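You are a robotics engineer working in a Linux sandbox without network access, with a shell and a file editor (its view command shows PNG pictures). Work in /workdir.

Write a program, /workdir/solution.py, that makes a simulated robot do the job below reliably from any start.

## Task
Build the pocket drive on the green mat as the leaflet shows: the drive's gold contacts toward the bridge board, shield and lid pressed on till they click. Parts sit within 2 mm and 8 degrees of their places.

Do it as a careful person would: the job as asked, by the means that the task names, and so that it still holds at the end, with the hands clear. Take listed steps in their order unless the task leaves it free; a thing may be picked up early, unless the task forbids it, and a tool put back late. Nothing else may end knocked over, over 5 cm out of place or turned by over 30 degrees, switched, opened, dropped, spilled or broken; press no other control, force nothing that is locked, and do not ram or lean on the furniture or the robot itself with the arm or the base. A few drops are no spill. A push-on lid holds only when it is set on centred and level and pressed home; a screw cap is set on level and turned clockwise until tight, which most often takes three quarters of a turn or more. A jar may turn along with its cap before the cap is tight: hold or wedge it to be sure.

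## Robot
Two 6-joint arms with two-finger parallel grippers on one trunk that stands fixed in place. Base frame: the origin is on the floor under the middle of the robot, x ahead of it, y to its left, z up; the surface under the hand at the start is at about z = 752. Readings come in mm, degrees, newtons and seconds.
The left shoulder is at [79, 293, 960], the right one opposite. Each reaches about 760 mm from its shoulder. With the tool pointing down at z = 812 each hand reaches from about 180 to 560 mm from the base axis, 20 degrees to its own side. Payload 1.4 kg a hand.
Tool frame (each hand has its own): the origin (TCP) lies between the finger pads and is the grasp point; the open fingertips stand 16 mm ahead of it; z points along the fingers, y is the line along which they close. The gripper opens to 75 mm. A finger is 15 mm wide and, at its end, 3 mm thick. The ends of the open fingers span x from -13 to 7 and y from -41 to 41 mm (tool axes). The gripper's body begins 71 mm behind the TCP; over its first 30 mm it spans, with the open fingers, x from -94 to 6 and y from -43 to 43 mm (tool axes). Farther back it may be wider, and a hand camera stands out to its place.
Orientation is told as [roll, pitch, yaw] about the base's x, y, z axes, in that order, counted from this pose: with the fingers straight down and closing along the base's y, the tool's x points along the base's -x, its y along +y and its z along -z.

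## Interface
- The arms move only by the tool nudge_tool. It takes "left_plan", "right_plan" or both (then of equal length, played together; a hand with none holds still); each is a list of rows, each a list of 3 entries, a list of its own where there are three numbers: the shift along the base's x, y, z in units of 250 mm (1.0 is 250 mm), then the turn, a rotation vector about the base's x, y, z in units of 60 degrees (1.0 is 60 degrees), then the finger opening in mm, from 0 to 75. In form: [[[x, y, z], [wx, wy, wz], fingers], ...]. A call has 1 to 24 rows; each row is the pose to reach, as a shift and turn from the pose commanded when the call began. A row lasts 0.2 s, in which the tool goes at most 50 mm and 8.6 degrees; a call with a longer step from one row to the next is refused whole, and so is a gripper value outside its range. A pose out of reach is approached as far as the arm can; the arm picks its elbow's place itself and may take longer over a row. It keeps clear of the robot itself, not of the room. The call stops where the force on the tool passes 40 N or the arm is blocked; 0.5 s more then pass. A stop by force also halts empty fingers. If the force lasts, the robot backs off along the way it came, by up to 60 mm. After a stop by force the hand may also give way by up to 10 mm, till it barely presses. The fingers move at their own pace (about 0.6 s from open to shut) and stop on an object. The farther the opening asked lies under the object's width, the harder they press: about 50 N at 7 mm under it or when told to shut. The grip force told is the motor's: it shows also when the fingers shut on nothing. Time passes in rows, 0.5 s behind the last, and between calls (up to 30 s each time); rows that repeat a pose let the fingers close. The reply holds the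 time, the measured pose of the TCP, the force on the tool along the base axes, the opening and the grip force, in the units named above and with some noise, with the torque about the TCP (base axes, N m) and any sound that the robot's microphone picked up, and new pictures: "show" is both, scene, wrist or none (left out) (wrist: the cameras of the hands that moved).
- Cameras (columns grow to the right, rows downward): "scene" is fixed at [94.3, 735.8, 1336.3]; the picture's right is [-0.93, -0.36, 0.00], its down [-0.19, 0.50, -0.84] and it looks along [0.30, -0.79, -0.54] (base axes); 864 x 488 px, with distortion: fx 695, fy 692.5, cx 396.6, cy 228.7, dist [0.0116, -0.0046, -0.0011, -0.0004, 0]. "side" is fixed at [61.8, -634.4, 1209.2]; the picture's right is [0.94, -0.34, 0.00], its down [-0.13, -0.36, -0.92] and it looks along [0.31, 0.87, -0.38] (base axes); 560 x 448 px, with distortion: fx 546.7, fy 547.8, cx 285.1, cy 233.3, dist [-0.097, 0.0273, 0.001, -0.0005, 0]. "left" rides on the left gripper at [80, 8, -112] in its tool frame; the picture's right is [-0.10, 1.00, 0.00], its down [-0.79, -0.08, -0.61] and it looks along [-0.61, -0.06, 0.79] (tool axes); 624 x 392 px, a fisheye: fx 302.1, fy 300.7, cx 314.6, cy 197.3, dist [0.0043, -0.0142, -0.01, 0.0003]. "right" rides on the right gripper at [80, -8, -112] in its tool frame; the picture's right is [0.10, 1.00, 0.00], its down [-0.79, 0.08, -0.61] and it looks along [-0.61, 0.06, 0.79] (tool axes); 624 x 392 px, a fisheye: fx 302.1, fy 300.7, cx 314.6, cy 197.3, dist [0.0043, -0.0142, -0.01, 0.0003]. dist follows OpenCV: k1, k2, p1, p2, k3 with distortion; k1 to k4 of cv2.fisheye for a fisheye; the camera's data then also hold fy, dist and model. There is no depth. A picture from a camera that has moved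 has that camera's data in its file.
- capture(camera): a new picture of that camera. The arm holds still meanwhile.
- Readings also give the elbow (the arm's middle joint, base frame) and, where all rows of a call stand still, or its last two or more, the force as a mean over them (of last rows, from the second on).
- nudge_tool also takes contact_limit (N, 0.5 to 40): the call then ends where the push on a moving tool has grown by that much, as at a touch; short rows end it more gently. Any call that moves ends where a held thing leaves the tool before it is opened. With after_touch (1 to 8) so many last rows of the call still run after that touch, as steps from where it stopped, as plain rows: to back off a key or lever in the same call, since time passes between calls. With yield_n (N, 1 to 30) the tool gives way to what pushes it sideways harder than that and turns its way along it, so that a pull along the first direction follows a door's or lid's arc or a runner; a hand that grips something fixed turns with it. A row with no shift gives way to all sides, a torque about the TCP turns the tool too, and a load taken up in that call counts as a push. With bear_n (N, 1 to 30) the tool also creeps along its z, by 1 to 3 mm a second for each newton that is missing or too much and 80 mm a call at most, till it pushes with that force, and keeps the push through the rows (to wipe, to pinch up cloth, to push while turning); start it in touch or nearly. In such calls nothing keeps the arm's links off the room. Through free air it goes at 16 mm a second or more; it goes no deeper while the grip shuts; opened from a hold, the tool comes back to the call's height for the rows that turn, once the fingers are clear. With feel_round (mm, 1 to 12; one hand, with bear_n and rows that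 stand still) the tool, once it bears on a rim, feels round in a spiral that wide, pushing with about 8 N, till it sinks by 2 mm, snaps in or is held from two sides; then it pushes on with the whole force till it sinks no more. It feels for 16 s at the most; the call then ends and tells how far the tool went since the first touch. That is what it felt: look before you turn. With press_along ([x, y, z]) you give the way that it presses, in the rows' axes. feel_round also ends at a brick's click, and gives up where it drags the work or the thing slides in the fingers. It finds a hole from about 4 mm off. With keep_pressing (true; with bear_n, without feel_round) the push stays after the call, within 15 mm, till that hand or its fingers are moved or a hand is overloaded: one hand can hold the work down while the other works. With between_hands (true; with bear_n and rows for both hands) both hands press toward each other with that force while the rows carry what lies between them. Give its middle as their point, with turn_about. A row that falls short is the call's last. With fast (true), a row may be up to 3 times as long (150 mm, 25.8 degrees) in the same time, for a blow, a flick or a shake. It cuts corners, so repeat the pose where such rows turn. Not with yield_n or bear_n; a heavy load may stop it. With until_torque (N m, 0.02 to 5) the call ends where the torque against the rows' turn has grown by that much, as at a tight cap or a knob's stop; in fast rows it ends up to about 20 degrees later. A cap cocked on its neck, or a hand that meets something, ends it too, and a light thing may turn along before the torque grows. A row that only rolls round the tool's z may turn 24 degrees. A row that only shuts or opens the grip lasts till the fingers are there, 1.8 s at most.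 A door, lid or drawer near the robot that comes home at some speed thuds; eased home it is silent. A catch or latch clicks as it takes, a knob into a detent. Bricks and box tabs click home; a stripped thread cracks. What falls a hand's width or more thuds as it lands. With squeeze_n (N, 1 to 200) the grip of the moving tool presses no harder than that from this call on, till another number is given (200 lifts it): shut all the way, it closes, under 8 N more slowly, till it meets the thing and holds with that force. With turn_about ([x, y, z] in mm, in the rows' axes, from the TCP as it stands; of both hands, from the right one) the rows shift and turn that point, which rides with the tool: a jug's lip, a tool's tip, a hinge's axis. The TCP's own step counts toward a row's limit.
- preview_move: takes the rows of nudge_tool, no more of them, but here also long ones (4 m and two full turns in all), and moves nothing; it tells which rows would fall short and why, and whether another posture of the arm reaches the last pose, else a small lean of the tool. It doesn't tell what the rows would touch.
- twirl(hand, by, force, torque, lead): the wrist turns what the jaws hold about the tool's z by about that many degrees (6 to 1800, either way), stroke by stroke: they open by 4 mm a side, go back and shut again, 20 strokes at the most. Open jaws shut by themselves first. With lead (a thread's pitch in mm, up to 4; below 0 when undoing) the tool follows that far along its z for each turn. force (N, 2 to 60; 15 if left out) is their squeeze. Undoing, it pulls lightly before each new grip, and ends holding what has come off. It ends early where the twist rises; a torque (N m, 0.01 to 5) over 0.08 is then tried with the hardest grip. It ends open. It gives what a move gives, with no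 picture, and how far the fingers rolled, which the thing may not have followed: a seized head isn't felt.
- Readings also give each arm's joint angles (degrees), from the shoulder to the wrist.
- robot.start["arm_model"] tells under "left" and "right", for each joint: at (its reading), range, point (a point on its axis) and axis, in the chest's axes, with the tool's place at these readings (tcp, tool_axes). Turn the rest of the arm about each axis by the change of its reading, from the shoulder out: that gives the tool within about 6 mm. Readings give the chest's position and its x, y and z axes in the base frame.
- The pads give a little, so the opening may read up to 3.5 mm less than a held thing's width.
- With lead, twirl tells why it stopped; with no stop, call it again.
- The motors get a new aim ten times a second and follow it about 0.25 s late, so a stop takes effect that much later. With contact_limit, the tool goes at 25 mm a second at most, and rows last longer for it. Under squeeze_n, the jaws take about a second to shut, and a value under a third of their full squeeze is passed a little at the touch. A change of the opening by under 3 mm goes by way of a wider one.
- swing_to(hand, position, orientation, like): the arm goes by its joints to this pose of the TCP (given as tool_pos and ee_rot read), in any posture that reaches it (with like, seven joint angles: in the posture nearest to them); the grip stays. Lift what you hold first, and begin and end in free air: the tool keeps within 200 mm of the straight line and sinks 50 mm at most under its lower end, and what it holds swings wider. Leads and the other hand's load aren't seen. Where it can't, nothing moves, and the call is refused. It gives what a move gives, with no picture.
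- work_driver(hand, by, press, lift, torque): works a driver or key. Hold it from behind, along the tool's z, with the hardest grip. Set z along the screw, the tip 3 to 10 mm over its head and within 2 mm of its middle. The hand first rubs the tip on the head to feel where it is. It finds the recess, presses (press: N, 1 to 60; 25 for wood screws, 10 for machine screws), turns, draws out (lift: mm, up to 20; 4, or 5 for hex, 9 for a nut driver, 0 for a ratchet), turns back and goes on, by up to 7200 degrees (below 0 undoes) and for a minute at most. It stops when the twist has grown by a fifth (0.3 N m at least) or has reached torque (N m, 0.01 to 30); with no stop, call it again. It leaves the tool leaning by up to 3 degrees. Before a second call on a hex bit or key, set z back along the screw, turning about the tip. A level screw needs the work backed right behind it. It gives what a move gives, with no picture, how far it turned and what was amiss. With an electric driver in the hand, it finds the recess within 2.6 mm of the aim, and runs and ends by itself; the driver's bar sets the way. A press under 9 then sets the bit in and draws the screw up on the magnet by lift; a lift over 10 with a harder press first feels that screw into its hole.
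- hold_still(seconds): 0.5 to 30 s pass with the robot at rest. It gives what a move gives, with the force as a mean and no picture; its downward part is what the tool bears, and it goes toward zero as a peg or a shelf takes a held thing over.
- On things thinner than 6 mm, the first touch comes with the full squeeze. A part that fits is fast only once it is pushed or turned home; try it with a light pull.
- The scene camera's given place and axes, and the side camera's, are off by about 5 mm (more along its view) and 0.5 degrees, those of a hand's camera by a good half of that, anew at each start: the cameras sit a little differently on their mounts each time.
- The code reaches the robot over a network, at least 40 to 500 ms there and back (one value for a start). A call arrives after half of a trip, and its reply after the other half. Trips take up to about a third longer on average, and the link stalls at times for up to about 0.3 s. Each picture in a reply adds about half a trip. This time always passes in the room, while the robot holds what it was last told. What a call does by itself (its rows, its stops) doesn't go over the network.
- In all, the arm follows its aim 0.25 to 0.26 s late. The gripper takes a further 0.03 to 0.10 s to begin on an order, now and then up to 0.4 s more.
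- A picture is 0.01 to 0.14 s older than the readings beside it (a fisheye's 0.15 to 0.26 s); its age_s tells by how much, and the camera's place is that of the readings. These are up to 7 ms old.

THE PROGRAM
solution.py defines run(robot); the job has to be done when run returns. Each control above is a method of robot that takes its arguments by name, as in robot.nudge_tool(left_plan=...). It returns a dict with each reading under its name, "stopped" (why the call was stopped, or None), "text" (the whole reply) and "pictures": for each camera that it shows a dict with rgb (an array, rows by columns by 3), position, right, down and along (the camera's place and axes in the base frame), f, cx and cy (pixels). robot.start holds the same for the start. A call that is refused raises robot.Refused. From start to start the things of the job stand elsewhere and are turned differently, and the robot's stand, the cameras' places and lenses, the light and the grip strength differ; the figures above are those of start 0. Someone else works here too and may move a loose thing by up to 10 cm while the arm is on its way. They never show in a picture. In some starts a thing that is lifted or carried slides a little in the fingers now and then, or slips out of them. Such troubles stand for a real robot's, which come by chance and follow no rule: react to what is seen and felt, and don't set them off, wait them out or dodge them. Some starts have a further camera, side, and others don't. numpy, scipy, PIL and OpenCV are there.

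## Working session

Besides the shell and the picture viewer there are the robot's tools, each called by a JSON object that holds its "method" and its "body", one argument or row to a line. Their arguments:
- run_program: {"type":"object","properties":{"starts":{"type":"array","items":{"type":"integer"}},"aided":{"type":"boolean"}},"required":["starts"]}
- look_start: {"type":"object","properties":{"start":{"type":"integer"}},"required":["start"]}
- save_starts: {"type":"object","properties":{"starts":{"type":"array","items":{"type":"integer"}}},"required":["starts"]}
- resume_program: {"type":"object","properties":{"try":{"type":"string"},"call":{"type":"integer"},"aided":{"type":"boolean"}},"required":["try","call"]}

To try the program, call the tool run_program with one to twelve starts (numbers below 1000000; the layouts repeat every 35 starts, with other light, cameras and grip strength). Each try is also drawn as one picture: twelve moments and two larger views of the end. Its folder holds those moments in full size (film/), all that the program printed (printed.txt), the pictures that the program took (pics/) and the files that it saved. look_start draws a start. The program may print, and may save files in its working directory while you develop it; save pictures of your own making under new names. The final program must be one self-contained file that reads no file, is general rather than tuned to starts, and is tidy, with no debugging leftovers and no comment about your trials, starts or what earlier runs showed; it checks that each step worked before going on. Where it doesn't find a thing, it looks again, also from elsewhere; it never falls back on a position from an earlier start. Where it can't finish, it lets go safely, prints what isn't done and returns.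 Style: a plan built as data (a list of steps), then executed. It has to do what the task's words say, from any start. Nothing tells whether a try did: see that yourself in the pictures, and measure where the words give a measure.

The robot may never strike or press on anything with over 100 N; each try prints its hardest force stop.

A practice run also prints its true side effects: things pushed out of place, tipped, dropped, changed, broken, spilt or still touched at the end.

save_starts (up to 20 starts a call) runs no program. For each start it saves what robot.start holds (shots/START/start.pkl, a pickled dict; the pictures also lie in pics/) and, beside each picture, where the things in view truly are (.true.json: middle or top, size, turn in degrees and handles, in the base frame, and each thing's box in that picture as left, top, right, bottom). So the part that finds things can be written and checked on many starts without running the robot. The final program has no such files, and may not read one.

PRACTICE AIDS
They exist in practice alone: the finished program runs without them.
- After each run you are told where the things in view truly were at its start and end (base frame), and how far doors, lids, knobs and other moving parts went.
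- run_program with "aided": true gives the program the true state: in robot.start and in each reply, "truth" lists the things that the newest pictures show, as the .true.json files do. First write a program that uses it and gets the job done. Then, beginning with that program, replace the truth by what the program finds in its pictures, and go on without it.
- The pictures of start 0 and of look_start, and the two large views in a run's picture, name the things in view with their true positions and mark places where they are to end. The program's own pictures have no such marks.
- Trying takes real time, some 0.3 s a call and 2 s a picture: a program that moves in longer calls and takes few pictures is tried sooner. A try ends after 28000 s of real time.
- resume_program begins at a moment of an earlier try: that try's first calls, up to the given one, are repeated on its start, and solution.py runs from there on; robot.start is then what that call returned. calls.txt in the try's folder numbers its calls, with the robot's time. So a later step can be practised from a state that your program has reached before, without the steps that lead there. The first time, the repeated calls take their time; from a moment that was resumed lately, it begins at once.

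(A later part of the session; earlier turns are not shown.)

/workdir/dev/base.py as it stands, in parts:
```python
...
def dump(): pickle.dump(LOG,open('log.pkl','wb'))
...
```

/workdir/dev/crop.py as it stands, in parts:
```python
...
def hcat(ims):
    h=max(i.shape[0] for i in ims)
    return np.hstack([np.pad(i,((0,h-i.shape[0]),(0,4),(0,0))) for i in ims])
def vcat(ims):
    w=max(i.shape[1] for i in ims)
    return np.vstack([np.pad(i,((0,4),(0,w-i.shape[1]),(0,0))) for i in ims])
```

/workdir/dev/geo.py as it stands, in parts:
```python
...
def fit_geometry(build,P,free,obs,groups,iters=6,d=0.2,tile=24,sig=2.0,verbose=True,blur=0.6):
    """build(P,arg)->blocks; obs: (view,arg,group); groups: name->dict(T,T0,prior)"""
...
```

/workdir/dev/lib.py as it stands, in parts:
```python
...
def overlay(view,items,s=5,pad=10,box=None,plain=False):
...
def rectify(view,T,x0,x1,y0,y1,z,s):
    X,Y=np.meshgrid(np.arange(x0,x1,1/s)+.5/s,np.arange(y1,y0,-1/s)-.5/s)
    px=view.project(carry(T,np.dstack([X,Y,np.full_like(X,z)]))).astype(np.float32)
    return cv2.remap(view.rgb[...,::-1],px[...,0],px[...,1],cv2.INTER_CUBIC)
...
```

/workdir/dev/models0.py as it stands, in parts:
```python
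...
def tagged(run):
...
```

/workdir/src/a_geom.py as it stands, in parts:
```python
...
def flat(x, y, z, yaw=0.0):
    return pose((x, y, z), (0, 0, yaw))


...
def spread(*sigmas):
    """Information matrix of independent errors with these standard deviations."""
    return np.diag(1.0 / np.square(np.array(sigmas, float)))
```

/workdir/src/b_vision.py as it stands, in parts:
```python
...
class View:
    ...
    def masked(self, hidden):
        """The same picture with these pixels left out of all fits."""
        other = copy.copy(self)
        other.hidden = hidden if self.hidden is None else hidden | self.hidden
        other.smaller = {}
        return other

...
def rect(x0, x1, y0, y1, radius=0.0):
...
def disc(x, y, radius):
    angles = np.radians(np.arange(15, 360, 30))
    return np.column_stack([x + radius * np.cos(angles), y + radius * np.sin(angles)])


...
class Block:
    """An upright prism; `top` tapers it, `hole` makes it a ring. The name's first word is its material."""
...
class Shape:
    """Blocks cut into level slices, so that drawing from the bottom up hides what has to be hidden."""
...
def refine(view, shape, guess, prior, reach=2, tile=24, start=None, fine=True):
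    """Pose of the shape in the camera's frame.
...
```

```bash
cd /workdir && cat dev/t7.py dev/t4.py dev/t2.py dev/e3.py dev/e4.py dev/t6.py; ls runs/008_start15/pics runs/006_start7/pics view; cat dev/crop.py
```

```text
from geo import *
from models0 import tagged
from base import rpy,R0
FP=dict(f0=-5,b0=5,t0=2.0,za=1.5,ta=3.0,fa=-5.3,ba=6.3,z1=22,f1=-6.5,b1=20,t1=6.5,i1=0.0,z2=60,f2=-8,b2=50,t2=26,i2=1.0,k1=0.0,k2=0.0)
def fingers(P,w):
    p=type('P',(),P); B=[]
    S=[(0,p.f0,p.b0,0,0,p.t0),(p.za,p.fa,p.ba,0,0,p.ta),(p.z1,p.f1,p.b1,p.i1,p.k1,p.t1),(p.z2,p.f2,p.b2,p.i2,p.k2,p.t2)]
    for s in (1,-1):
        O=[np.array([(b,s*(w/2+k+min(t,3))),(f,s*(w/2+t)),(f,s*(w/2+i)),(b,s*(w/2+k))])[::s] for z,f,b,i,k,t in S]
        B+=[Block('finger',O[j],S[j][0],S[j+1][0],top=O[j+1]) for j in range(3)]
    return B
if __name__=='__main__':
    obs=[];groups={}
    for run in ('006_start7','006_start15','006_start32'):
        for h,v,l in tagged(run):
            if l['tag']!='fing': continue
            r=l['rep']; G=pose(r[h+'_tool_pos'],rpy(r[h+'_ee_rot']))@pose((0,0,16),R0)
            m=np.zeros((v.height,v.width),bool); m[240:]=True
            w=r[h+'_gripper_width']; v=v.masked(m)
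            if (run,h) not in groups: groups[run,h]=dict(T0=inv(v.told)@G,prior=spread(2,2,2,.3,.3,.3))
            gr=groups[run,h]
            if abs(w-35)<2:
                gr['T']=refine(v,Shape(fingers(FP,w)),gr['T0'],gr['prior'],reach=16,fine=False).T
            if w>5: obs.append((v,round(w,1),(run,h)))
    P=fit_geometry(fingers,FP,['b0','t0','ta','z1','f1','b1','t1','i1','f2','b2','t2','k1','fa','ba'],obs,groups,iters=8,blur=1.5,sig=5)
    P=fit_geometry(fingers,P,['b0','t0','ta','z1','f1','b1','t1','i1','f2','b2','t2','k1','fa','ba'],obs,groups,iters=6,sig=5)
    for k,g in groups.items(): print(k,to_six(inv(g['T0'])@g['T']),inv(g['T'])[:3,3])
    pickle.dump(P,open('finger.pkl','wb'))
    cv2.imwrite('../view/s1.png',vcat([hcat([overlay(v,[(Shape(fingers(P,w)),groups[g]['T'])],4,box=(205,135,420,250)) for v,w,g in (obs[i],obs[i+3])]) for i in (10,15)]))
from lib import *
from base import fk,ik,rpy,q6,SG
from scipy.optimize import least_squares
def tau(h,q):
    # gravity torque per joint (N m) from rough masses
    def U(q):
        s=SG[h]; z1=264*np.cos(np.radians(q[1])); z2=z1+252*np.cos(np.radians(q[1]+q[2]-13.76)); p,R=fk(h,q)
        g=(p+R@[-35,0,-110])[2]-960
        return 9.81e-3*(1.3*z1/2+1.0*(z1+z2)/2+0.4*z2+1.0*g)
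    return np.array([(U(q+d*.01)-U(q-d*.01))/np.radians(.02) for d in np.eye(6)])
def load(s,h):
    R=[r for r in pickle.load(open(f'fit_{s}.pkl','rb')) if r['h']==h]
    for r in R:
        r['q']=ik(h,r['rep'][h+'_tool_pos'],rpy(r['rep'][h+'_ee_rot']))
        Tt=pose(r['rep'][h+'_tool_pos'],rpy(r['rep'][h+'_ee_rot'])); r['mount']=inv(Tt)@r['told']
        qc=ik(h,r['cmd_p'],r['cmd_R']); r['lag']=qc-r['q']; r['tau']=tau(h,r['q'])
    M=from_six(np.mean([to_six(r['mount']) for r in R],0))
    for r in R:
        Tt=r['told']@inv(M); r['q']=ik(h,Tt[:3,3],Tt[:3,:3])
    R=[r for r in R if r['seen']>.8 and r['misfit']<.42 and np.allclose(r['C'],R[-1]['C'])]
    return R,M
if __name__=='__main__':
  for mode in sys.argv[1:]:
    print(mode)
    for s in (0,14,19,31):
      for h in ('right','left'):
        R,M=load(s,h)
        def errs(x):
            o=[]
            for r in R:
                q=r['q']+x[:6]
                if 'c' in mode: q=q-x[15:21]*r['tau']
                if 'b' in mode: q=q-x[21:27]*np.clip(r['lag']/.1,-1,1)
                p,Rr=fk(h,q); cam=pose(p,Rr)@M@from_six(x[6:12])
                o.append(to_six(inv(r['T'])@inv(cam)@r['C']@flat(x[12],x[13],0,x[14])))
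            return np.array(o)
        sig=np.array([.3,.3,.3,.2,.2,.15])
        def f(x): return np.r_[(errs(x)/sig).ravel(),x/np.r_[[3]*6,[3]*3,[.4]*3,.3,.3,.3,[1,.3,.3,2,2,2],[1]*6]]
        x=least_squares(f,np.zeros(27),loss='soft_l1').x; e=errs(x)
        print(s,h[0],len(R),'mad',1.48*np.median(abs(e),0),'off',x[:6],'mnt',x[6:12],*(['c',x[16:21]] if 'c' in mode else []),*(['b',x[21:27]] if 'b' in mode else []))
from models0 import *
sh=Shape(case_blocks())
s=int(sys.argv[1]); res=[]
for h,v,l in dataset(s):
    c=[t for t in l['rep']['truth'] if t['name']=='lower case half']
    if not c: continue
    c=c[0]; C=flat(*c['centre'][:2],752,c['yaw'])
    T=inv(v.told)@C
    t=time.time(); f=refine(v,sh,T,spread(20,20,10,5,5,10),reach=16)
    if f is None: continue
    res.append(dict(h=h,T=f.T,info=f.info,misfit=f.misfit,seen=f.seen,C=C,told=v.told,rep={k:x for k,x in l['rep'].items() if k!='pictures'},cmd_p=l['cmd_p'],cmd_R=l['cmd_R']))
    if len(sys.argv)>2: print(h,'%.2f'%(time.time()-t),np.array(l['rep'][h+'_joint angles']).round(0),to_six(C@inv(f.T)@inv(v.told))[3:],(C@inv(f.T)-v.told)[:3,3],'%.2f %.2f'%(f.misfit,f.seen))
pickle.dump(res,open(f'fit_{s}.pkl','wb'))
def path_ok(a,p,R):
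    w=Rot.from_matrix(R@a.R.T).as_rotvec()
    return all(margin(a.h,a.p+(p-a.p)*t,Rot.from_rotvec(w*t).as_matrix()@a.R)>3 for t in np.linspace(0,1,12))
def run(robot):
    rng=np.random.default_rng(1)
    L=Arm(robot,'left'); R=Arm(robot,'right')
    LOG.append(dict(tag='start',rep=robot.start))
    r=robot.preview_move(right_plan=[[[0.1,0,0],[0,0,0],75]]); print({k:v for k,v in r.items() if k!='truth'})
    r=robot.preview_move(right_plan=[[[1.5,0,0],[0,0,0],75]]); print(r['text'])
    L.go([300,380,965]); R.go([300,-380,965])
    case=np.array(truth(robot.start,'lower case half')[0]['centre'])
    for a in (R,L):
        a.go([330,SG[a.h]*150,900],[0,0,0])
        a.go([330,30,820],[0,0,0])
        for g in (75,55,35,20,10,0):
            a.go(g=g,hold=4,tag='fing',show='wrist')
        a.go(g=75,hold=4)
        if a is R:
            for ax in range(3):
                for sg,n in ((1,12),(-1,16),(1,4)):
                    for i in range(n): a.go(a.p+np.eye(3)[ax]*.4*sg,tag='step%d'%ax)
        names=['ribbed case lid','blue corner bumper'] if a is R else ['green bridge board','small bare drive']
        for name in names:
            c=np.array(min(truth(robot.start,name),key=lambda t:np.hypot(t['centre'][0]-380,t['centre'][1]))['centre']); n=0
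            a.go([a.p[0],a.p[1],850])
            yaws=np.linspace(-80,130,8)*-SG[a.h]
            for yaw in yaws:
              for k in range(200):
                e=[rng.uniform(-12,12),rng.uniform(-25,10),yaw*(1-k/400)]
                Rr=Rz(e[2])@rpy([e[0],e[1],0])
                z=c[2]+36
                d=Rr@np.array([-0.4,rng.uniform(-.1,.1),1]); cam=Rr@np.array([80,0,-112])
                h=z+cam[2]-c[2]
                p=c-d/-d[2]*h-cam; p[2]=z
                if not path_ok(a,p,Rr): continue
                a.go(p,R=Rr,tag=name,hold=2,show='wrist'); break
        a.go([330,SG[a.h]*150,900],[0,0,0],step=30)
        a.go([330,SG[a.h]*380,965],[0,0,0])
    dump()
def run(robot):
    L=Arm(robot,'left'); R=Arm(robot,'right')
    LOG.append(dict(tag='start',rep=robot.start))
    P=pickle.load(open('/workdir/dev/show_small.pkl','rb'))
    L.go(g=14,hold=4)
    for k in ('side','front','under','ob1'): present(L,R,[P[k]],k)
    dump()
from models0 import *
D=tagged('006_start15')
F=[(h,v,l) for h,v,l in D if l['tag']=='fing']
g=lambda v:cv2.resize((255*(v.rgb[135:330,200:430,::-1]/255.)**.55).astype(np.uint8),None,fx=2.4,fy=2.4,interpolation=cv2.INTER_CUBIC)
print([l['rep'][h+'_gripper_width'] for h,v,l in F])
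cv2.imwrite('../view/s1.png',vcat([hcat([g(F[i][1]) for i in (0,4,5)]),hcat([g(F[i][1]) for i in (6,10,11)])]))
rows=[]
for name,r in (('green bridge board',62),('blue corner bumper',31)):
    ims=[]
    for run in ('006_start15','006_start32'):
      for h,v,l in tagged(run):
        if l['tag']!=name: continue
        c=min([t for t in l['rep']['truth'] if t['name']==name],key=lambda t:np.hypot(t['centre'][0]-380,t['centre'][1]))['centre']
        u=v.project(carry(inv(v.told),c))
        if r==31:
            b=v.rgb.astype(int); m=(b[...,2]-b[...,1]>20); ys,xs=np.nonzero(m); k=np.hypot(xs-u[0],ys-u[1])<45
            u=np.array([xs[k].mean(),ys[k].mean()])
        ims.append(cv2.resize(cv2.getRectSubPix(np.ascontiguousarray(v.rgb[...,::-1]),(2*r,2*r),tuple(map(float,u))),(420,420) if r>40 else (210,210),interpolation=cv2.INTER_CUBIC))
    rows+=[hcat(ims[0:8:2]),hcat(ims[9:16:2])] if r>40 else [hcat(ims[:8]),hcat(ims[8:])]
cv2.imwrite('../view/s2.png',vcat(rows))
runs/006_start7/pics:
000_left.json
000_left.png
000_right.json
000_right.png
000_scene.json
000_scene.png
000_side.json
000_side.png
008_right.json
008_right.png
010_right.json
010_right.png
011_right.json
011_right.png
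012_right.json
012_right.png
014_right.json
014_right.png
015_right.json
015_right.png
133_right.json
133_right.png
134_right.json
134_right.png
136_right.json
136_right.png
137_right.json
137_right.png
138_right.json
138_right.png
139_right.json
139_right.png
141_right.json
141_right.png
142_right.json
142_right.png
146_right.json
146_right.png
147_right.json
147_right.png
148_right.json
148_right.png
149_right.json
149_right.png
151_right.json
151_right.png
152_right.json
152_right.png
153_right.json
153_right.png
154_right.json
154_right.png
161_left.json
161_left.png
162_left.json
162_left.png
163_left.json
163_left.png
164_left.json
164_left.png
165_left.json
165_left.png
167_left.json
167_left.png
170_left.json
170_left.png
171_left.json
171_left.png
173_left.json
173_left.png
174_left.json
174_left.png
175_left.json
175_left.png
176_left.json
176_left.png
177_left.json
177_left.png
179_left.json
179_left.png
182_left.json
182_left.png
183_left.json
183_left.png
185_left.json
185_left.png
186_left.json
186_left.png
187_left.json
187_left.png
188_left.json
188_left.png
189_left.json
189_left.png
190_left.json
190_left.png

runs/008_start15/pics:
000_left.json
000_left.png
000_right.json
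000_right.png
000_scene.json
000_scene.png
000_side.json
000_side.png
008_right.json
008_right.png
016_right.json
016_right.png
024_right.json
024_right.png
032_right.json
032_right.png

view:
leaf.png
s1.png
s2.png
import sys,cv2,numpy as np
def crop(f,x0,y0,x1,y1,s):
    i=cv2.imread(f)[y0:y1,x0:x1]
    return cv2.resize(i,None,fx=s,fy=s,interpolation=cv2.INTER_CUBIC)
def hcat(ims):
    h=max(i.shape[0] for i in ims)
    return np.hstack([np.pad(i,((0,h-i.shape[0]),(0,4),(0,0))) for i in ims])
def vcat(ims):
    w=max(i.shape[1] for i in ims)
    return np.vstack([np.pad(i,((0,4),(0,w-i.shape[1]),(0,0))) for i in ims])
```

View /workdir/start0/pics/000_scene.png

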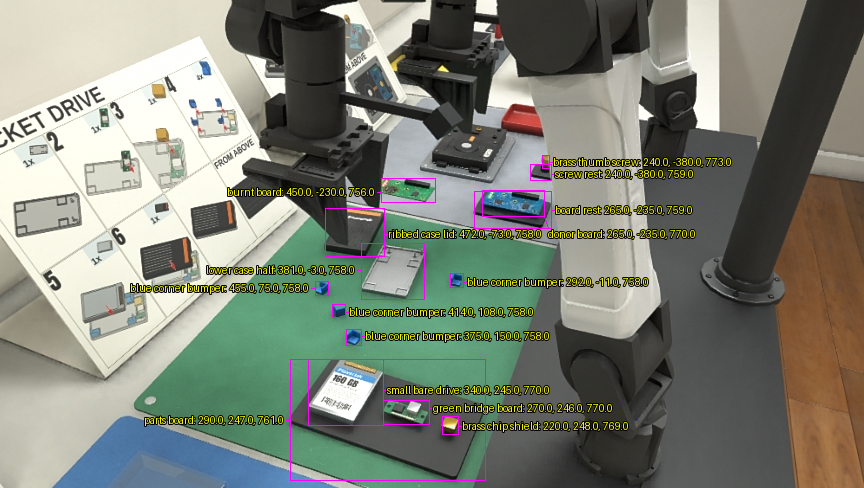

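View /workdir/view/leaf.png

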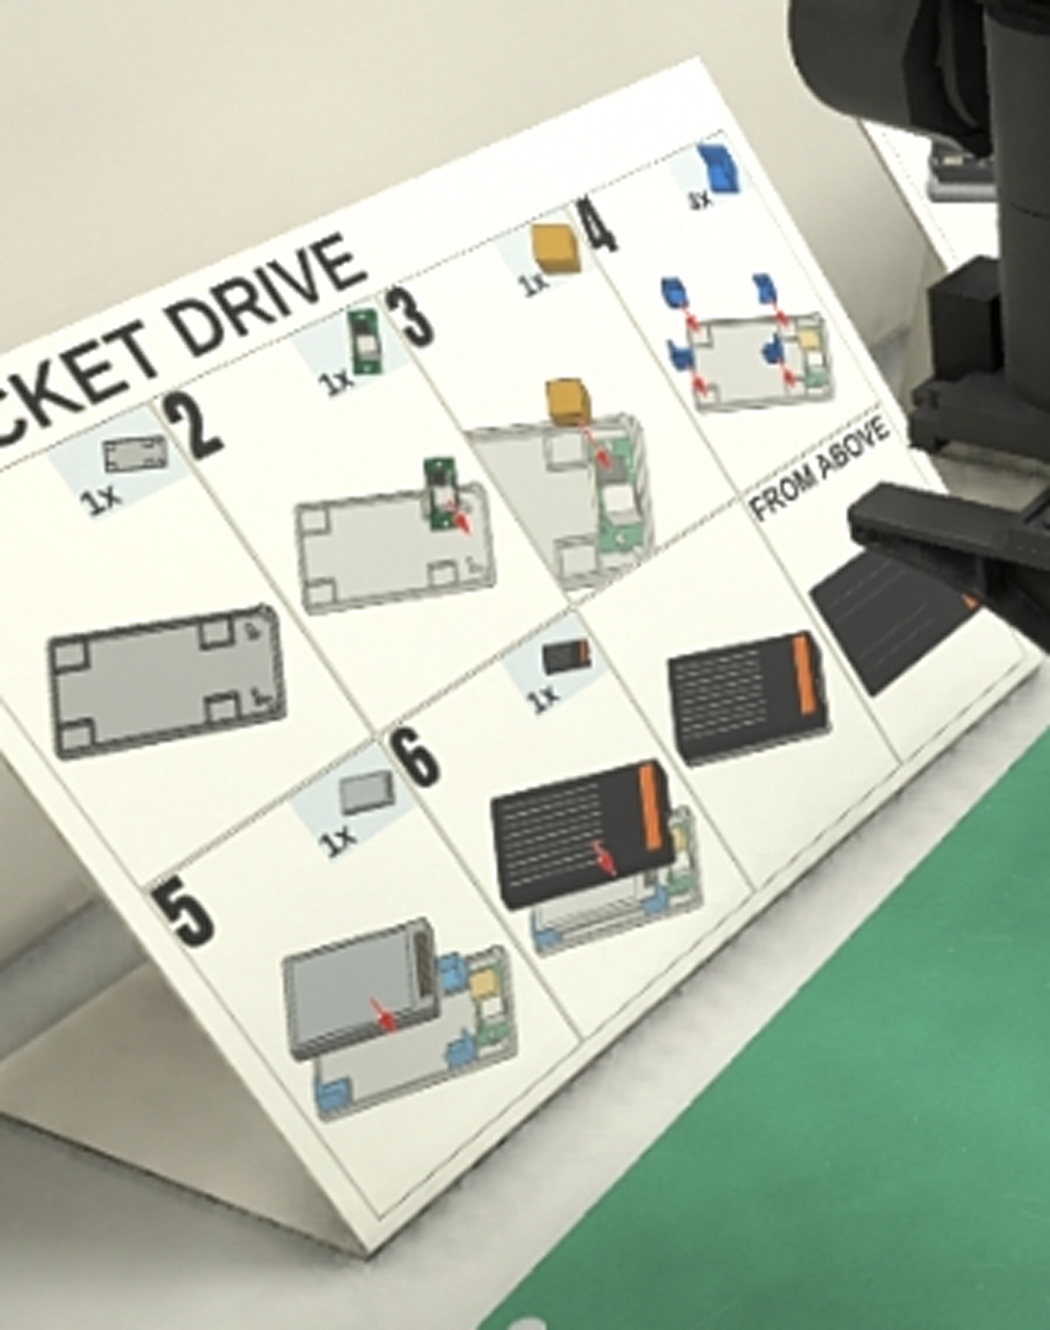

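View /workdir/view/s2.png

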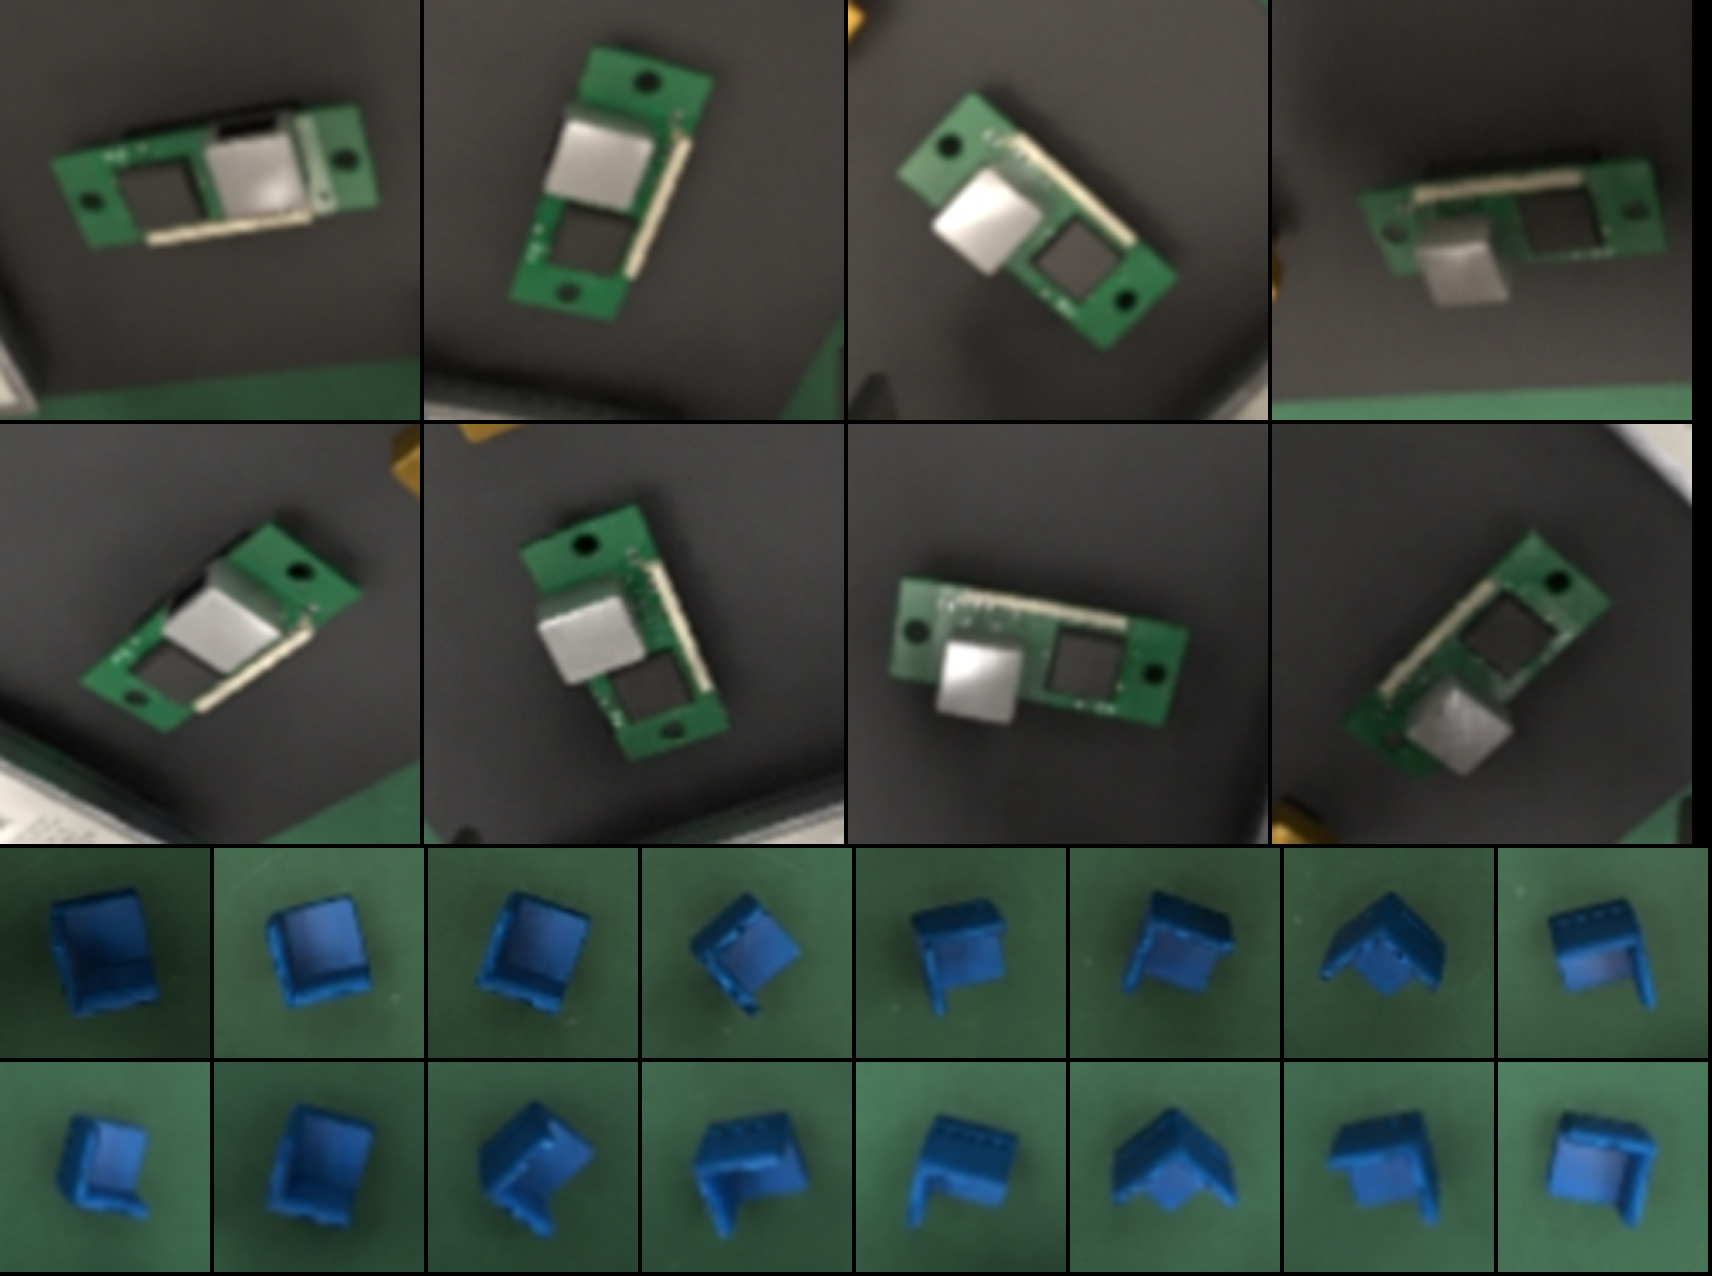

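```bash
cd /workdir && python -c "
import cv2,sys,glob
sys.path.insert(0,'dev')
from crop import *
f=sorted(glob.glob('runs/008_start15/pics/*_right.png'))[1:]
im=[cv2.imread(x) for x in f]
cv2.imwrite('view/s1.png',vcat([hcat(im[:2]),hcat(im[2:])]))"
```

```text
(no output)
```

View /workdir/view/s1.png

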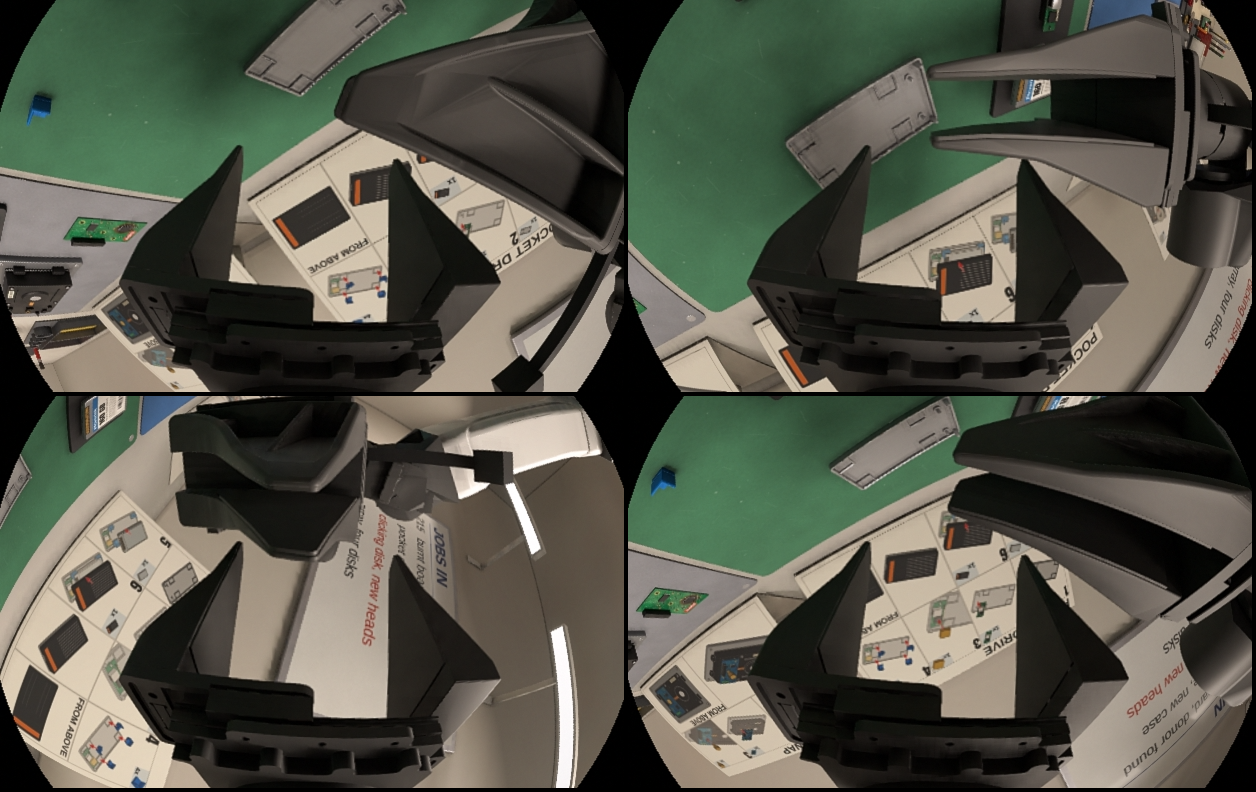

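```bash
cd /workdir/dev && cat > t8.py <<'E'
from models0 import *
rows=[]
for name,z,(a,b),s in (('small bare drive',774,(52,40),4),('ribbed case lid',764,(66,44),3.2),('brass chip shield',772,(18,18),7.5)):
    ims=[]
    for run in ('006_start15','006_start32','006_start7'):
      L=[(h,v,l) for h,v,l in tagged(run) if l['tag']==(name if a>20 else 'green bridge board')]
      for h,v,l in (L[1::5] if a>20 else L[::3]):
        t=[t for t in l['rep']['truth'] if t['name']==name]
        if not t: continue
        t=t[0]; T=inv(v.told)@flat(*t['centre'][:2],z,t['yaw'])
        im=rectify(v,T,-a,a,-b,b,0,s)
        if a<20:
            big=rectify(v,T,-40,40,-40,40,0,1).astype(int); m=(big[...,2]-big[...,0]>40)&(big[...,2]>big[...,1]); ys,xs=np.nonzero(m)
            if len(xs)<20: continue
            im=rectify(v,T@flat(xs.mean()-40,40-ys.mean(),0),-a,a,-b,b,0,s)
        ims.append(im)
    rows.append(hcat(ims[:4 if a>20 else 6]))
cv2.imwrite('../view/s1.png',vcat(rows))
E
python t8.py
```

```text
(no output)
```

View /workdir/view/s1.png

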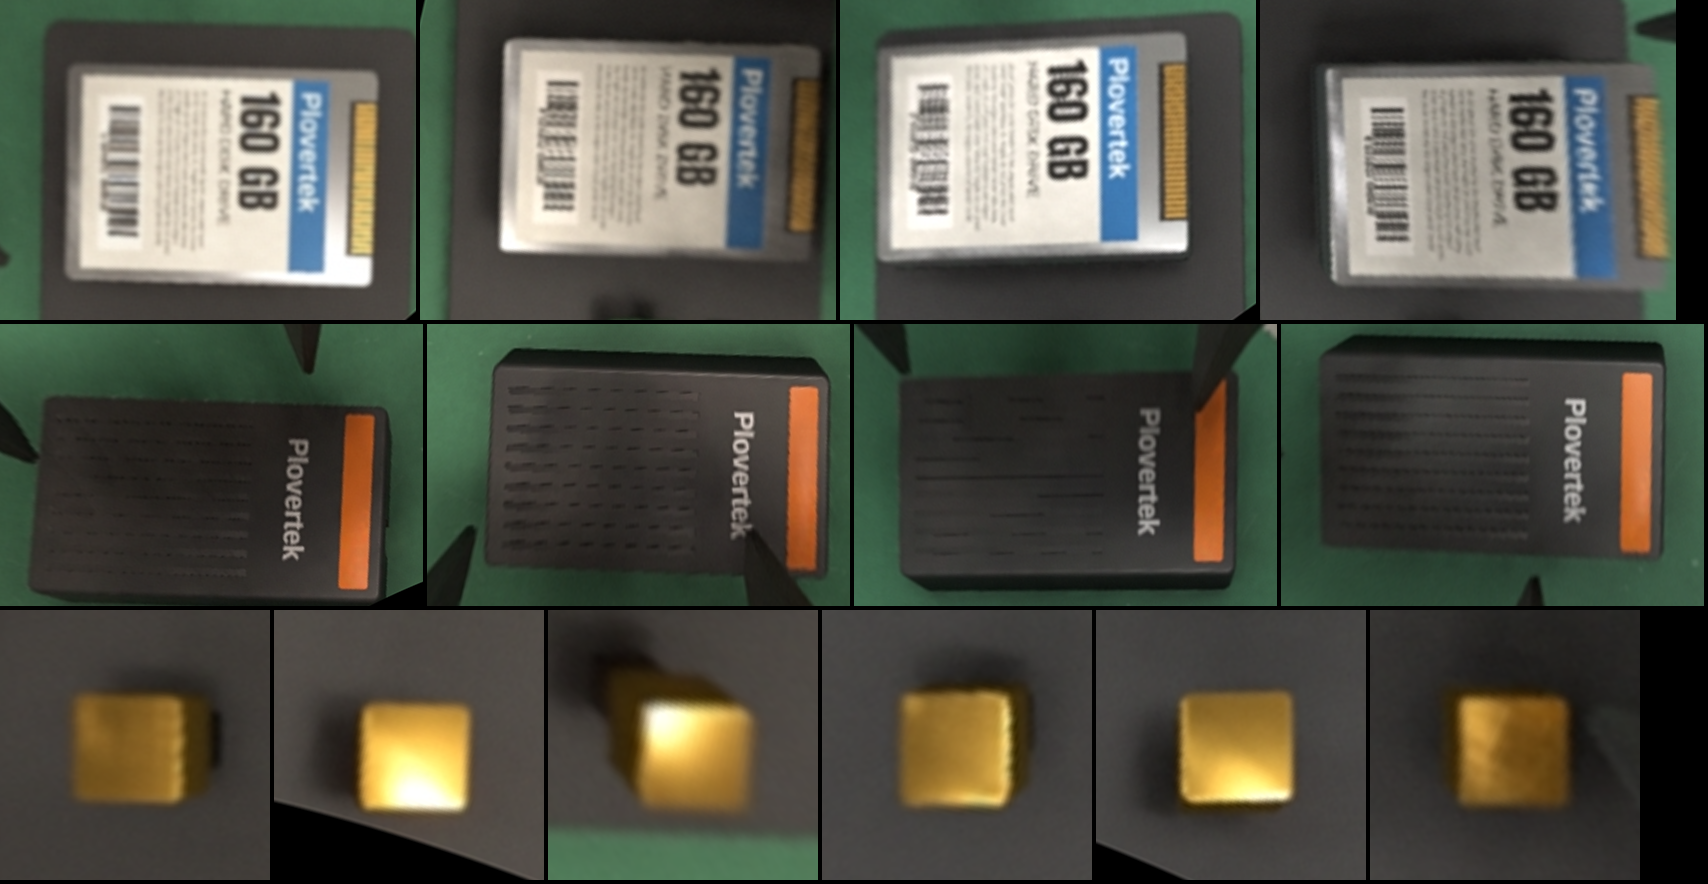

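```bash
cd /workdir/dev && cat > models1.py <<'E'
from geo import *
from models0 import dataset,tagged
def ns(P): return type('P',(),P)
def decal(name,outline,z): return Block(name,outline,z,z)
def ell(o,i,e): return np.array([(o,o),(e,o),(e,i),(i,i),(i,e),(o,e)])
PB=dict(a=6.5,f=2.0,t=2.3,h1=9.5,H=12.0,ci=1.0,co=0.5,ce=0.3,cb=0.3,hb=1.0,e=6.5,fe=6.5)
def bumper(P,_=None):
    p=ns(P); a=p.a
    return [Block('rubber foot',rect(-p.fe+p.cb,a-p.cb,-p.fe+p.cb,a-p.cb),0,p.hb,top=rect(-p.fe,a,-p.fe,a)),Block('rubber floor',rect(-p.fe,a,-p.fe,a),p.hb,p.f),
            Block('rubber wall',ell(a,a-p.t,-p.e),p.f,p.h1),Block('rubber crest',ell(a,a-p.t,-p.e),p.h1,p.H,top=ell(a-p.co,a-p.t+p.ci,-p.e+p.ce))]
PG=dict(x0=-9.3,x1=9.3,y=23.,t=1.4,hx=0.,hy=19.,hr=2.,ux0=-3.,ux1=9.5,uy0=-12.,uy1=0.,uh=9.,cx0=-4.,cx1=6.,cy0=4.,cy1=14.,ch=2.6,sx0=-9.,sx1=-7.,sy0=-12.,sy1=14.,sh=3.)
def board(P,_=None):
    p=ns(P)
    return [Block('green plate',rect(p.x0,p.x1,-p.y,p.y),0,p.t),decal('hole left',disc(p.hx,p.hy,p.hr),p.t+.01),decal('hole right',disc(p.hx,-p.hy,p.hr),p.t+.01),
            Block('steel socket',rect(p.ux0,p.ux1,p.uy0,p.uy1),p.t,p.uh),Block('black chip',rect(p.cx0,p.cx1,p.cy0,p.cy1),p.t,p.ch),Block('cream strip',rect(p.sx0,p.sx1,p.sy0,p.sy1),p.t,p.sh)]
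PS=dict(a=7.1,h=6.5,r=1.0,b=7.1,at=7.1)
def shield(P,_=None):
    p=ns(P); return [Block('brass can',rect(-p.a,p.a,-p.b,p.b,p.r),0,p.h,top=rect(-p.at,p.at,-p.b+p.a-p.at,p.b-p.a+p.at,p.r))]
PD=dict(x=39.,y=27.,h=8.,r=2.,lx0=-35.,lx1=26.,ly=24.,bx=17.,gx0=32.5,gx1=38.5,gy=19.5)
def drive(P,_=None):
    p=ns(P); return [Block('steel body',rect(-p.x,p.x,-p.y,p.y,p.r),0,p.h),decal('paper label',rect(p.lx0,p.bx,-p.ly,p.ly),p.h+.01),decal('blue band',rect(p.bx,p.lx1,-p.ly,p.ly),p.h+.01),decal('gold contacts',rect(p.gx0,p.gx1,-p.gy,p.gy),p.h+.01)]
PL=dict(x=55.,y=32.,h=12.,r=3.,ox0=42.,ox1=51.5,oy=28.,c=0.,oz=0.01)
def lid(P,_=None):
    p=ns(P); return [Block('dark shell',rect(-p.x,p.x,-p.y,p.y,p.r),0,p.h,top=rect(-p.x+p.c,p.x-p.c,-p.y+p.c,p.y-p.c,p.r)),decal('orange stripe',rect(p.ox0,p.ox1,-p.oy,p.oy),p.h+.01)]
PC=dict(floor=1.5,rim=4.5,wall=1.9,wx=1.9,rad=3.0,fh=3.0,ft=1.2,xa=-39.1,xb=17.4,xc=31.1,yf=16.5,px=42.3,py=19.0,sr=2.9,sh=3.0,pr=1.4,pt=1.0,ph=7.5,qx=50.5,qy=27.5,qr=2.4,qt=1.2,qh=12.0,y=32.)
def case(P,_=None):
    p=ns(P); X,Y=55-p.wx,p.y-p.wall; out=rect(-55,55,-p.y,p.y,p.rad)
    B=[Block('grey floor',out,0,p.floor),Block('grey rim',out,p.floor,p.rim,hole=rect(-X,X,-Y,Y,max(p.rad-p.wall,.3)))]
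    for s in (1,-1):
        B+=[Block('grey fence',rect(-X,p.xa+p.ft,s*p.yf,s*(p.yf-p.ft)),p.floor,p.fh),Block('grey fence',rect(p.xb-p.ft,p.xc+p.ft,s*p.yf,s*(p.yf-p.ft)),p.floor,p.fh)]
        B+=[Block('grey fence',rect(x,x+p.ft,s*p.yf,s*Y),p.floor,p.fh) for x in (p.xa,p.xb-p.ft,p.xc)]
        B+=[Block('grey boss',disc(p.px,s*p.py,p.sr),p.floor,p.sh),Block('grey pin',disc(p.px,s*p.py,p.pr),p.sh,p.ph,top=disc(p.px,s*p.py,p.pt)),
            Block('grey post',disc(p.qx,s*p.qy,p.qr),p.floor,p.qh,top=disc(p.qx,s*p.qy,p.qt))]
    return B
def fingermask(vs):
    dark=np.percentile(np.array([v.rgb.max(2) for v in vs]),75,axis=0)<70; dark[:130]=0
    return cv2.dilate(dark.astype(np.uint8),np.ones((7,7),np.uint8))>0
def openmask(v):
    m=np.zeros((v.height,v.width),np.uint8)
    for s in (1,-1): cv2.fillPoly(m,[np.array([(316+s*68,135),(316+s*90,140),(316+s*200,270),(316+s*200,392),(316,392),(316,275),(316+s*62,275)])],1)
    return m>0
E
cat > t9.py <<'E'
from models1 import *
which=sys.argv[1]
name,tag,build,P,z,free={'bumper':('blue corner bumper',)*2+(bumper,PB,752,['f','t','h1','H','ci','co','ce','cb','e','fe']),
 'board':('green bridge board',)*2+(board,PG,766,[k for k in PG if k not in('y','hx')]),
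 'shield':('brass chip shield','green bridge board',shield,PS,766,['h','r','b','at']),
 'drive':('small bare drive',)*2+(drive,PD,766,[k for k in PD if k!='x']),
 'lid':('ribbed case lid',)*2+(lid,PL,752,['y','h','r','ox0','ox1','oy','c'])}[which]
sh=Shape(build(P)); obs=[]; groups={}
for run in ('006_start15','006_start32','006_start7'):
  for h,v,l in tagged(run):
    if l['tag']!=tag: continue
    ts=[t for t in l['rep']['truth'] if t['name']==name]
    if not ts: continue
    t=min(ts,key=lambda t:np.hypot(t['centre'][0]-380,t['centre'][1])); v=v.masked(openmask(v))
    W=flat(*t['centre'][:2],z,t['yaw']); T=inv(v.told)@W
    if which in('bumper','shield','board'):
        big=rectify(v,T,-32,32,-32,32,5 if which!='board' else 1.5,1).astype(int)
        m={'bumper':big[...,0]-big[...,1]>15,'shield':(big[...,2]-big[...,0]>40)&(big[...,2]>big[...,1]),'board':big[...,1]-big[...,2]>18}[which]; ys,xs=np.nonzero(m)
        if len(xs)<20: continue
        if which!='board' or len(xs)<800: T=T@flat(xs.mean()-32,32-ys.mean(),0)
    pr=spread(10,10,8,2.5,2.5,6)
    fs=[refine(v,sh,T@flat(0,0,0,a),pr,reach=4 if which in('bumper','shield') else 16) for a in ((0,90,180,270) if which=='bumper' else (0,))]
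    if None in fs: continue
    f=min(fs,key=lambda f:f.misfit); print('%d %.2f'%(fs.index(f) if 0 else [x is f for x in fs].index(True),f.misfit),end='; ')
    if f.misfit<.5 and f.seen>.6: k=len(obs); obs.append((v,None,k)); groups[k]=dict(T=f.T,T0=f.T,prior=spread(10,10,5,2.5,2.5,6))
print()
P=fit_geometry(build,P,free,obs,groups,iters=10)
pickle.dump((P,obs,groups),open(f'{which}.pkl','wb'))
s={'bumper':7,'shield':6,'board':4,'drive':2,'lid':1.6}[which]
sh=Shape(build(P)); sel=obs[::max(1,len(obs)//8)][:8]
ims=[overlay(v,[(sh,groups[k]['T'])],int(s),pad=5) for v,_,k in sel]
cv2.imwrite(f'../view/m_{which}.png',vcat([hcat(ims[:4]),hcat(ims[4:])]))
E
(python t9.py bumper; python t9.py board; python t9.py shield) > /tmp/a.txt 2>&1 & (python t9.py drive; python t9.py lid) > /tmp/b.txt 2>&1; wait; cat /tmp/a.txt /tmp/b.txt
```

```text
0 0.49; 0 0.41; 0 0.43; 0 0.34; 0 0.29; 0 0.29; 0 0.25; 0 0.27; 0 0.30; 0 0.42; 0 0.34; 0 0.34; 0 0.30; 0 0.27; 0 0.26; 0 0.27; 0 0.45; 0 0.43; 0 0.32; 0 0.40; 0 0.37; 0 0.33; 0 0.33; 0 0.31; 
0 misfit 0.342 step 0.74
9 misfit 0.281 step 0.10
f=2.48±0.06 t=1.92±0.04 h1=10.46±0.22 H=10.79±0.06 ci=0.08±0.04 co=-0.07±0.02 ce=-0.25±0.04 cb=-0.10±0.03 e=5.53±0.05 fe=5.54±0.05
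0 0.34; 0 0.32; 0 0.26; 0 0.30; 0 0.28; 0 0.41; 0 0.33; 0 0.34; 0 0.30; 0 0.33; 0 0.31; 0 0.29; 0 0.30; 0 0.38; 0 0.27; 0 0.35; 0 0.27; 0 0.32; 0 0.32; 0 0.31; 0 0.35; 0 0.40; 0 0.37; 0 0.36; 
0 misfit 0.325 step 0.82
9 misfit 0.262 step 0.11
x0=-9.04±0.03 x1=8.97±0.03 t=2.08±0.04 hy=19.50±0.02 hr=1.93±0.02 ux0=-2.46±0.03 ux1=10.24±0.03 uy0=-13.88±0.03 uy1=-1.75±0.03 uh=8.95±0.04 cx0=-5.78±0.04 cx1=5.50±0.04 cy0=2.70±0.04 cy1=13.60±0.04 ch=4.08±0.06 sx0=-9.18±0.02 sx1=-7.05±0.02 sy0=-13.12±0.04 sy1=12.94±0.03 sh=3.41±0.04
0 0.27; 0 0.29; 0 0.35; 0 0.29; 0 0.28; 0 0.29; 0 0.33; 0 0.42; 0 0.26; 0 0.32; 0 0.31; 0 0.25; 0 0.29; 0 0.19; 0 0.22; 0 0.38; 0 0.28; 0 0.32; 0 0.36; 0 0.30; 0 0.28; 0 0.24; 0 0.27; 0 0.46; 
0 misfit 0.297 step 0.31
9 misfit 0.304 step 0.05
h=5.80±0.08 r=1.41±0.05 b=7.05±0.02 at=7.15±0.03
0 0.22; 0 0.27; 0 0.27; 0 0.26; 0 0.30; 0 0.27; 0 0.27; 0 0.43; 0 0.24; 0 0.25; 0 0.21; 0 0.23; 0 0.30; 0 0.30; 0 0.35; 0 0.32; 0 0.27; 0 0.28; 0 0.21; 0 0.25; 0 0.27; 0 0.35; 0 0.33; 0 0.33; 
0 misfit 0.282 step 0.81
9 misfit 0.256 step 0.05
y=26.80±0.02 h=7.51±0.02 r=1.62±0.03 lx0=-35.42±0.02 lx1=27.11±0.02 ly=23.99±0.01 bx=17.90±0.01 gx0=33.83±0.02 gx1=38.88±0.02 gy=18.75±0.02
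0 0.27; 0 0.24; 0 0.26; 0 0.29; 0 0.30; 0 0.25; 0 0.23; 0 0.29; 0 0.40; 0 0.19; 0 0.19; 0 0.26; 0 0.26; 0 0.23; 0 0.24; 0 0.21; 0 0.39; 0 0.21; 0 0.24; 0 0.32; 0 0.37; 0 0.26; 0 0.26; 0 0.27; 
0 misfit 0.267 step 0.39
9 misfit 0.236 step 0.03
y=31.74±0.01 h=11.80±0.01 r=2.74±0.03 ox0=41.75±0.01 ox1=50.83±0.01 oy=27.96±0.01 c=0.34±0.01
```

```bash
cd /workdir/dev && python -c "
from crop import *
cv2.imwrite('../view/s1.png',vcat([hcat([cv2.imread('../view/m_%s.png'%k) for k in ('bumper',)]),cv2.imread('../view/m_board.png')]))"
```

```text
(no output)
```

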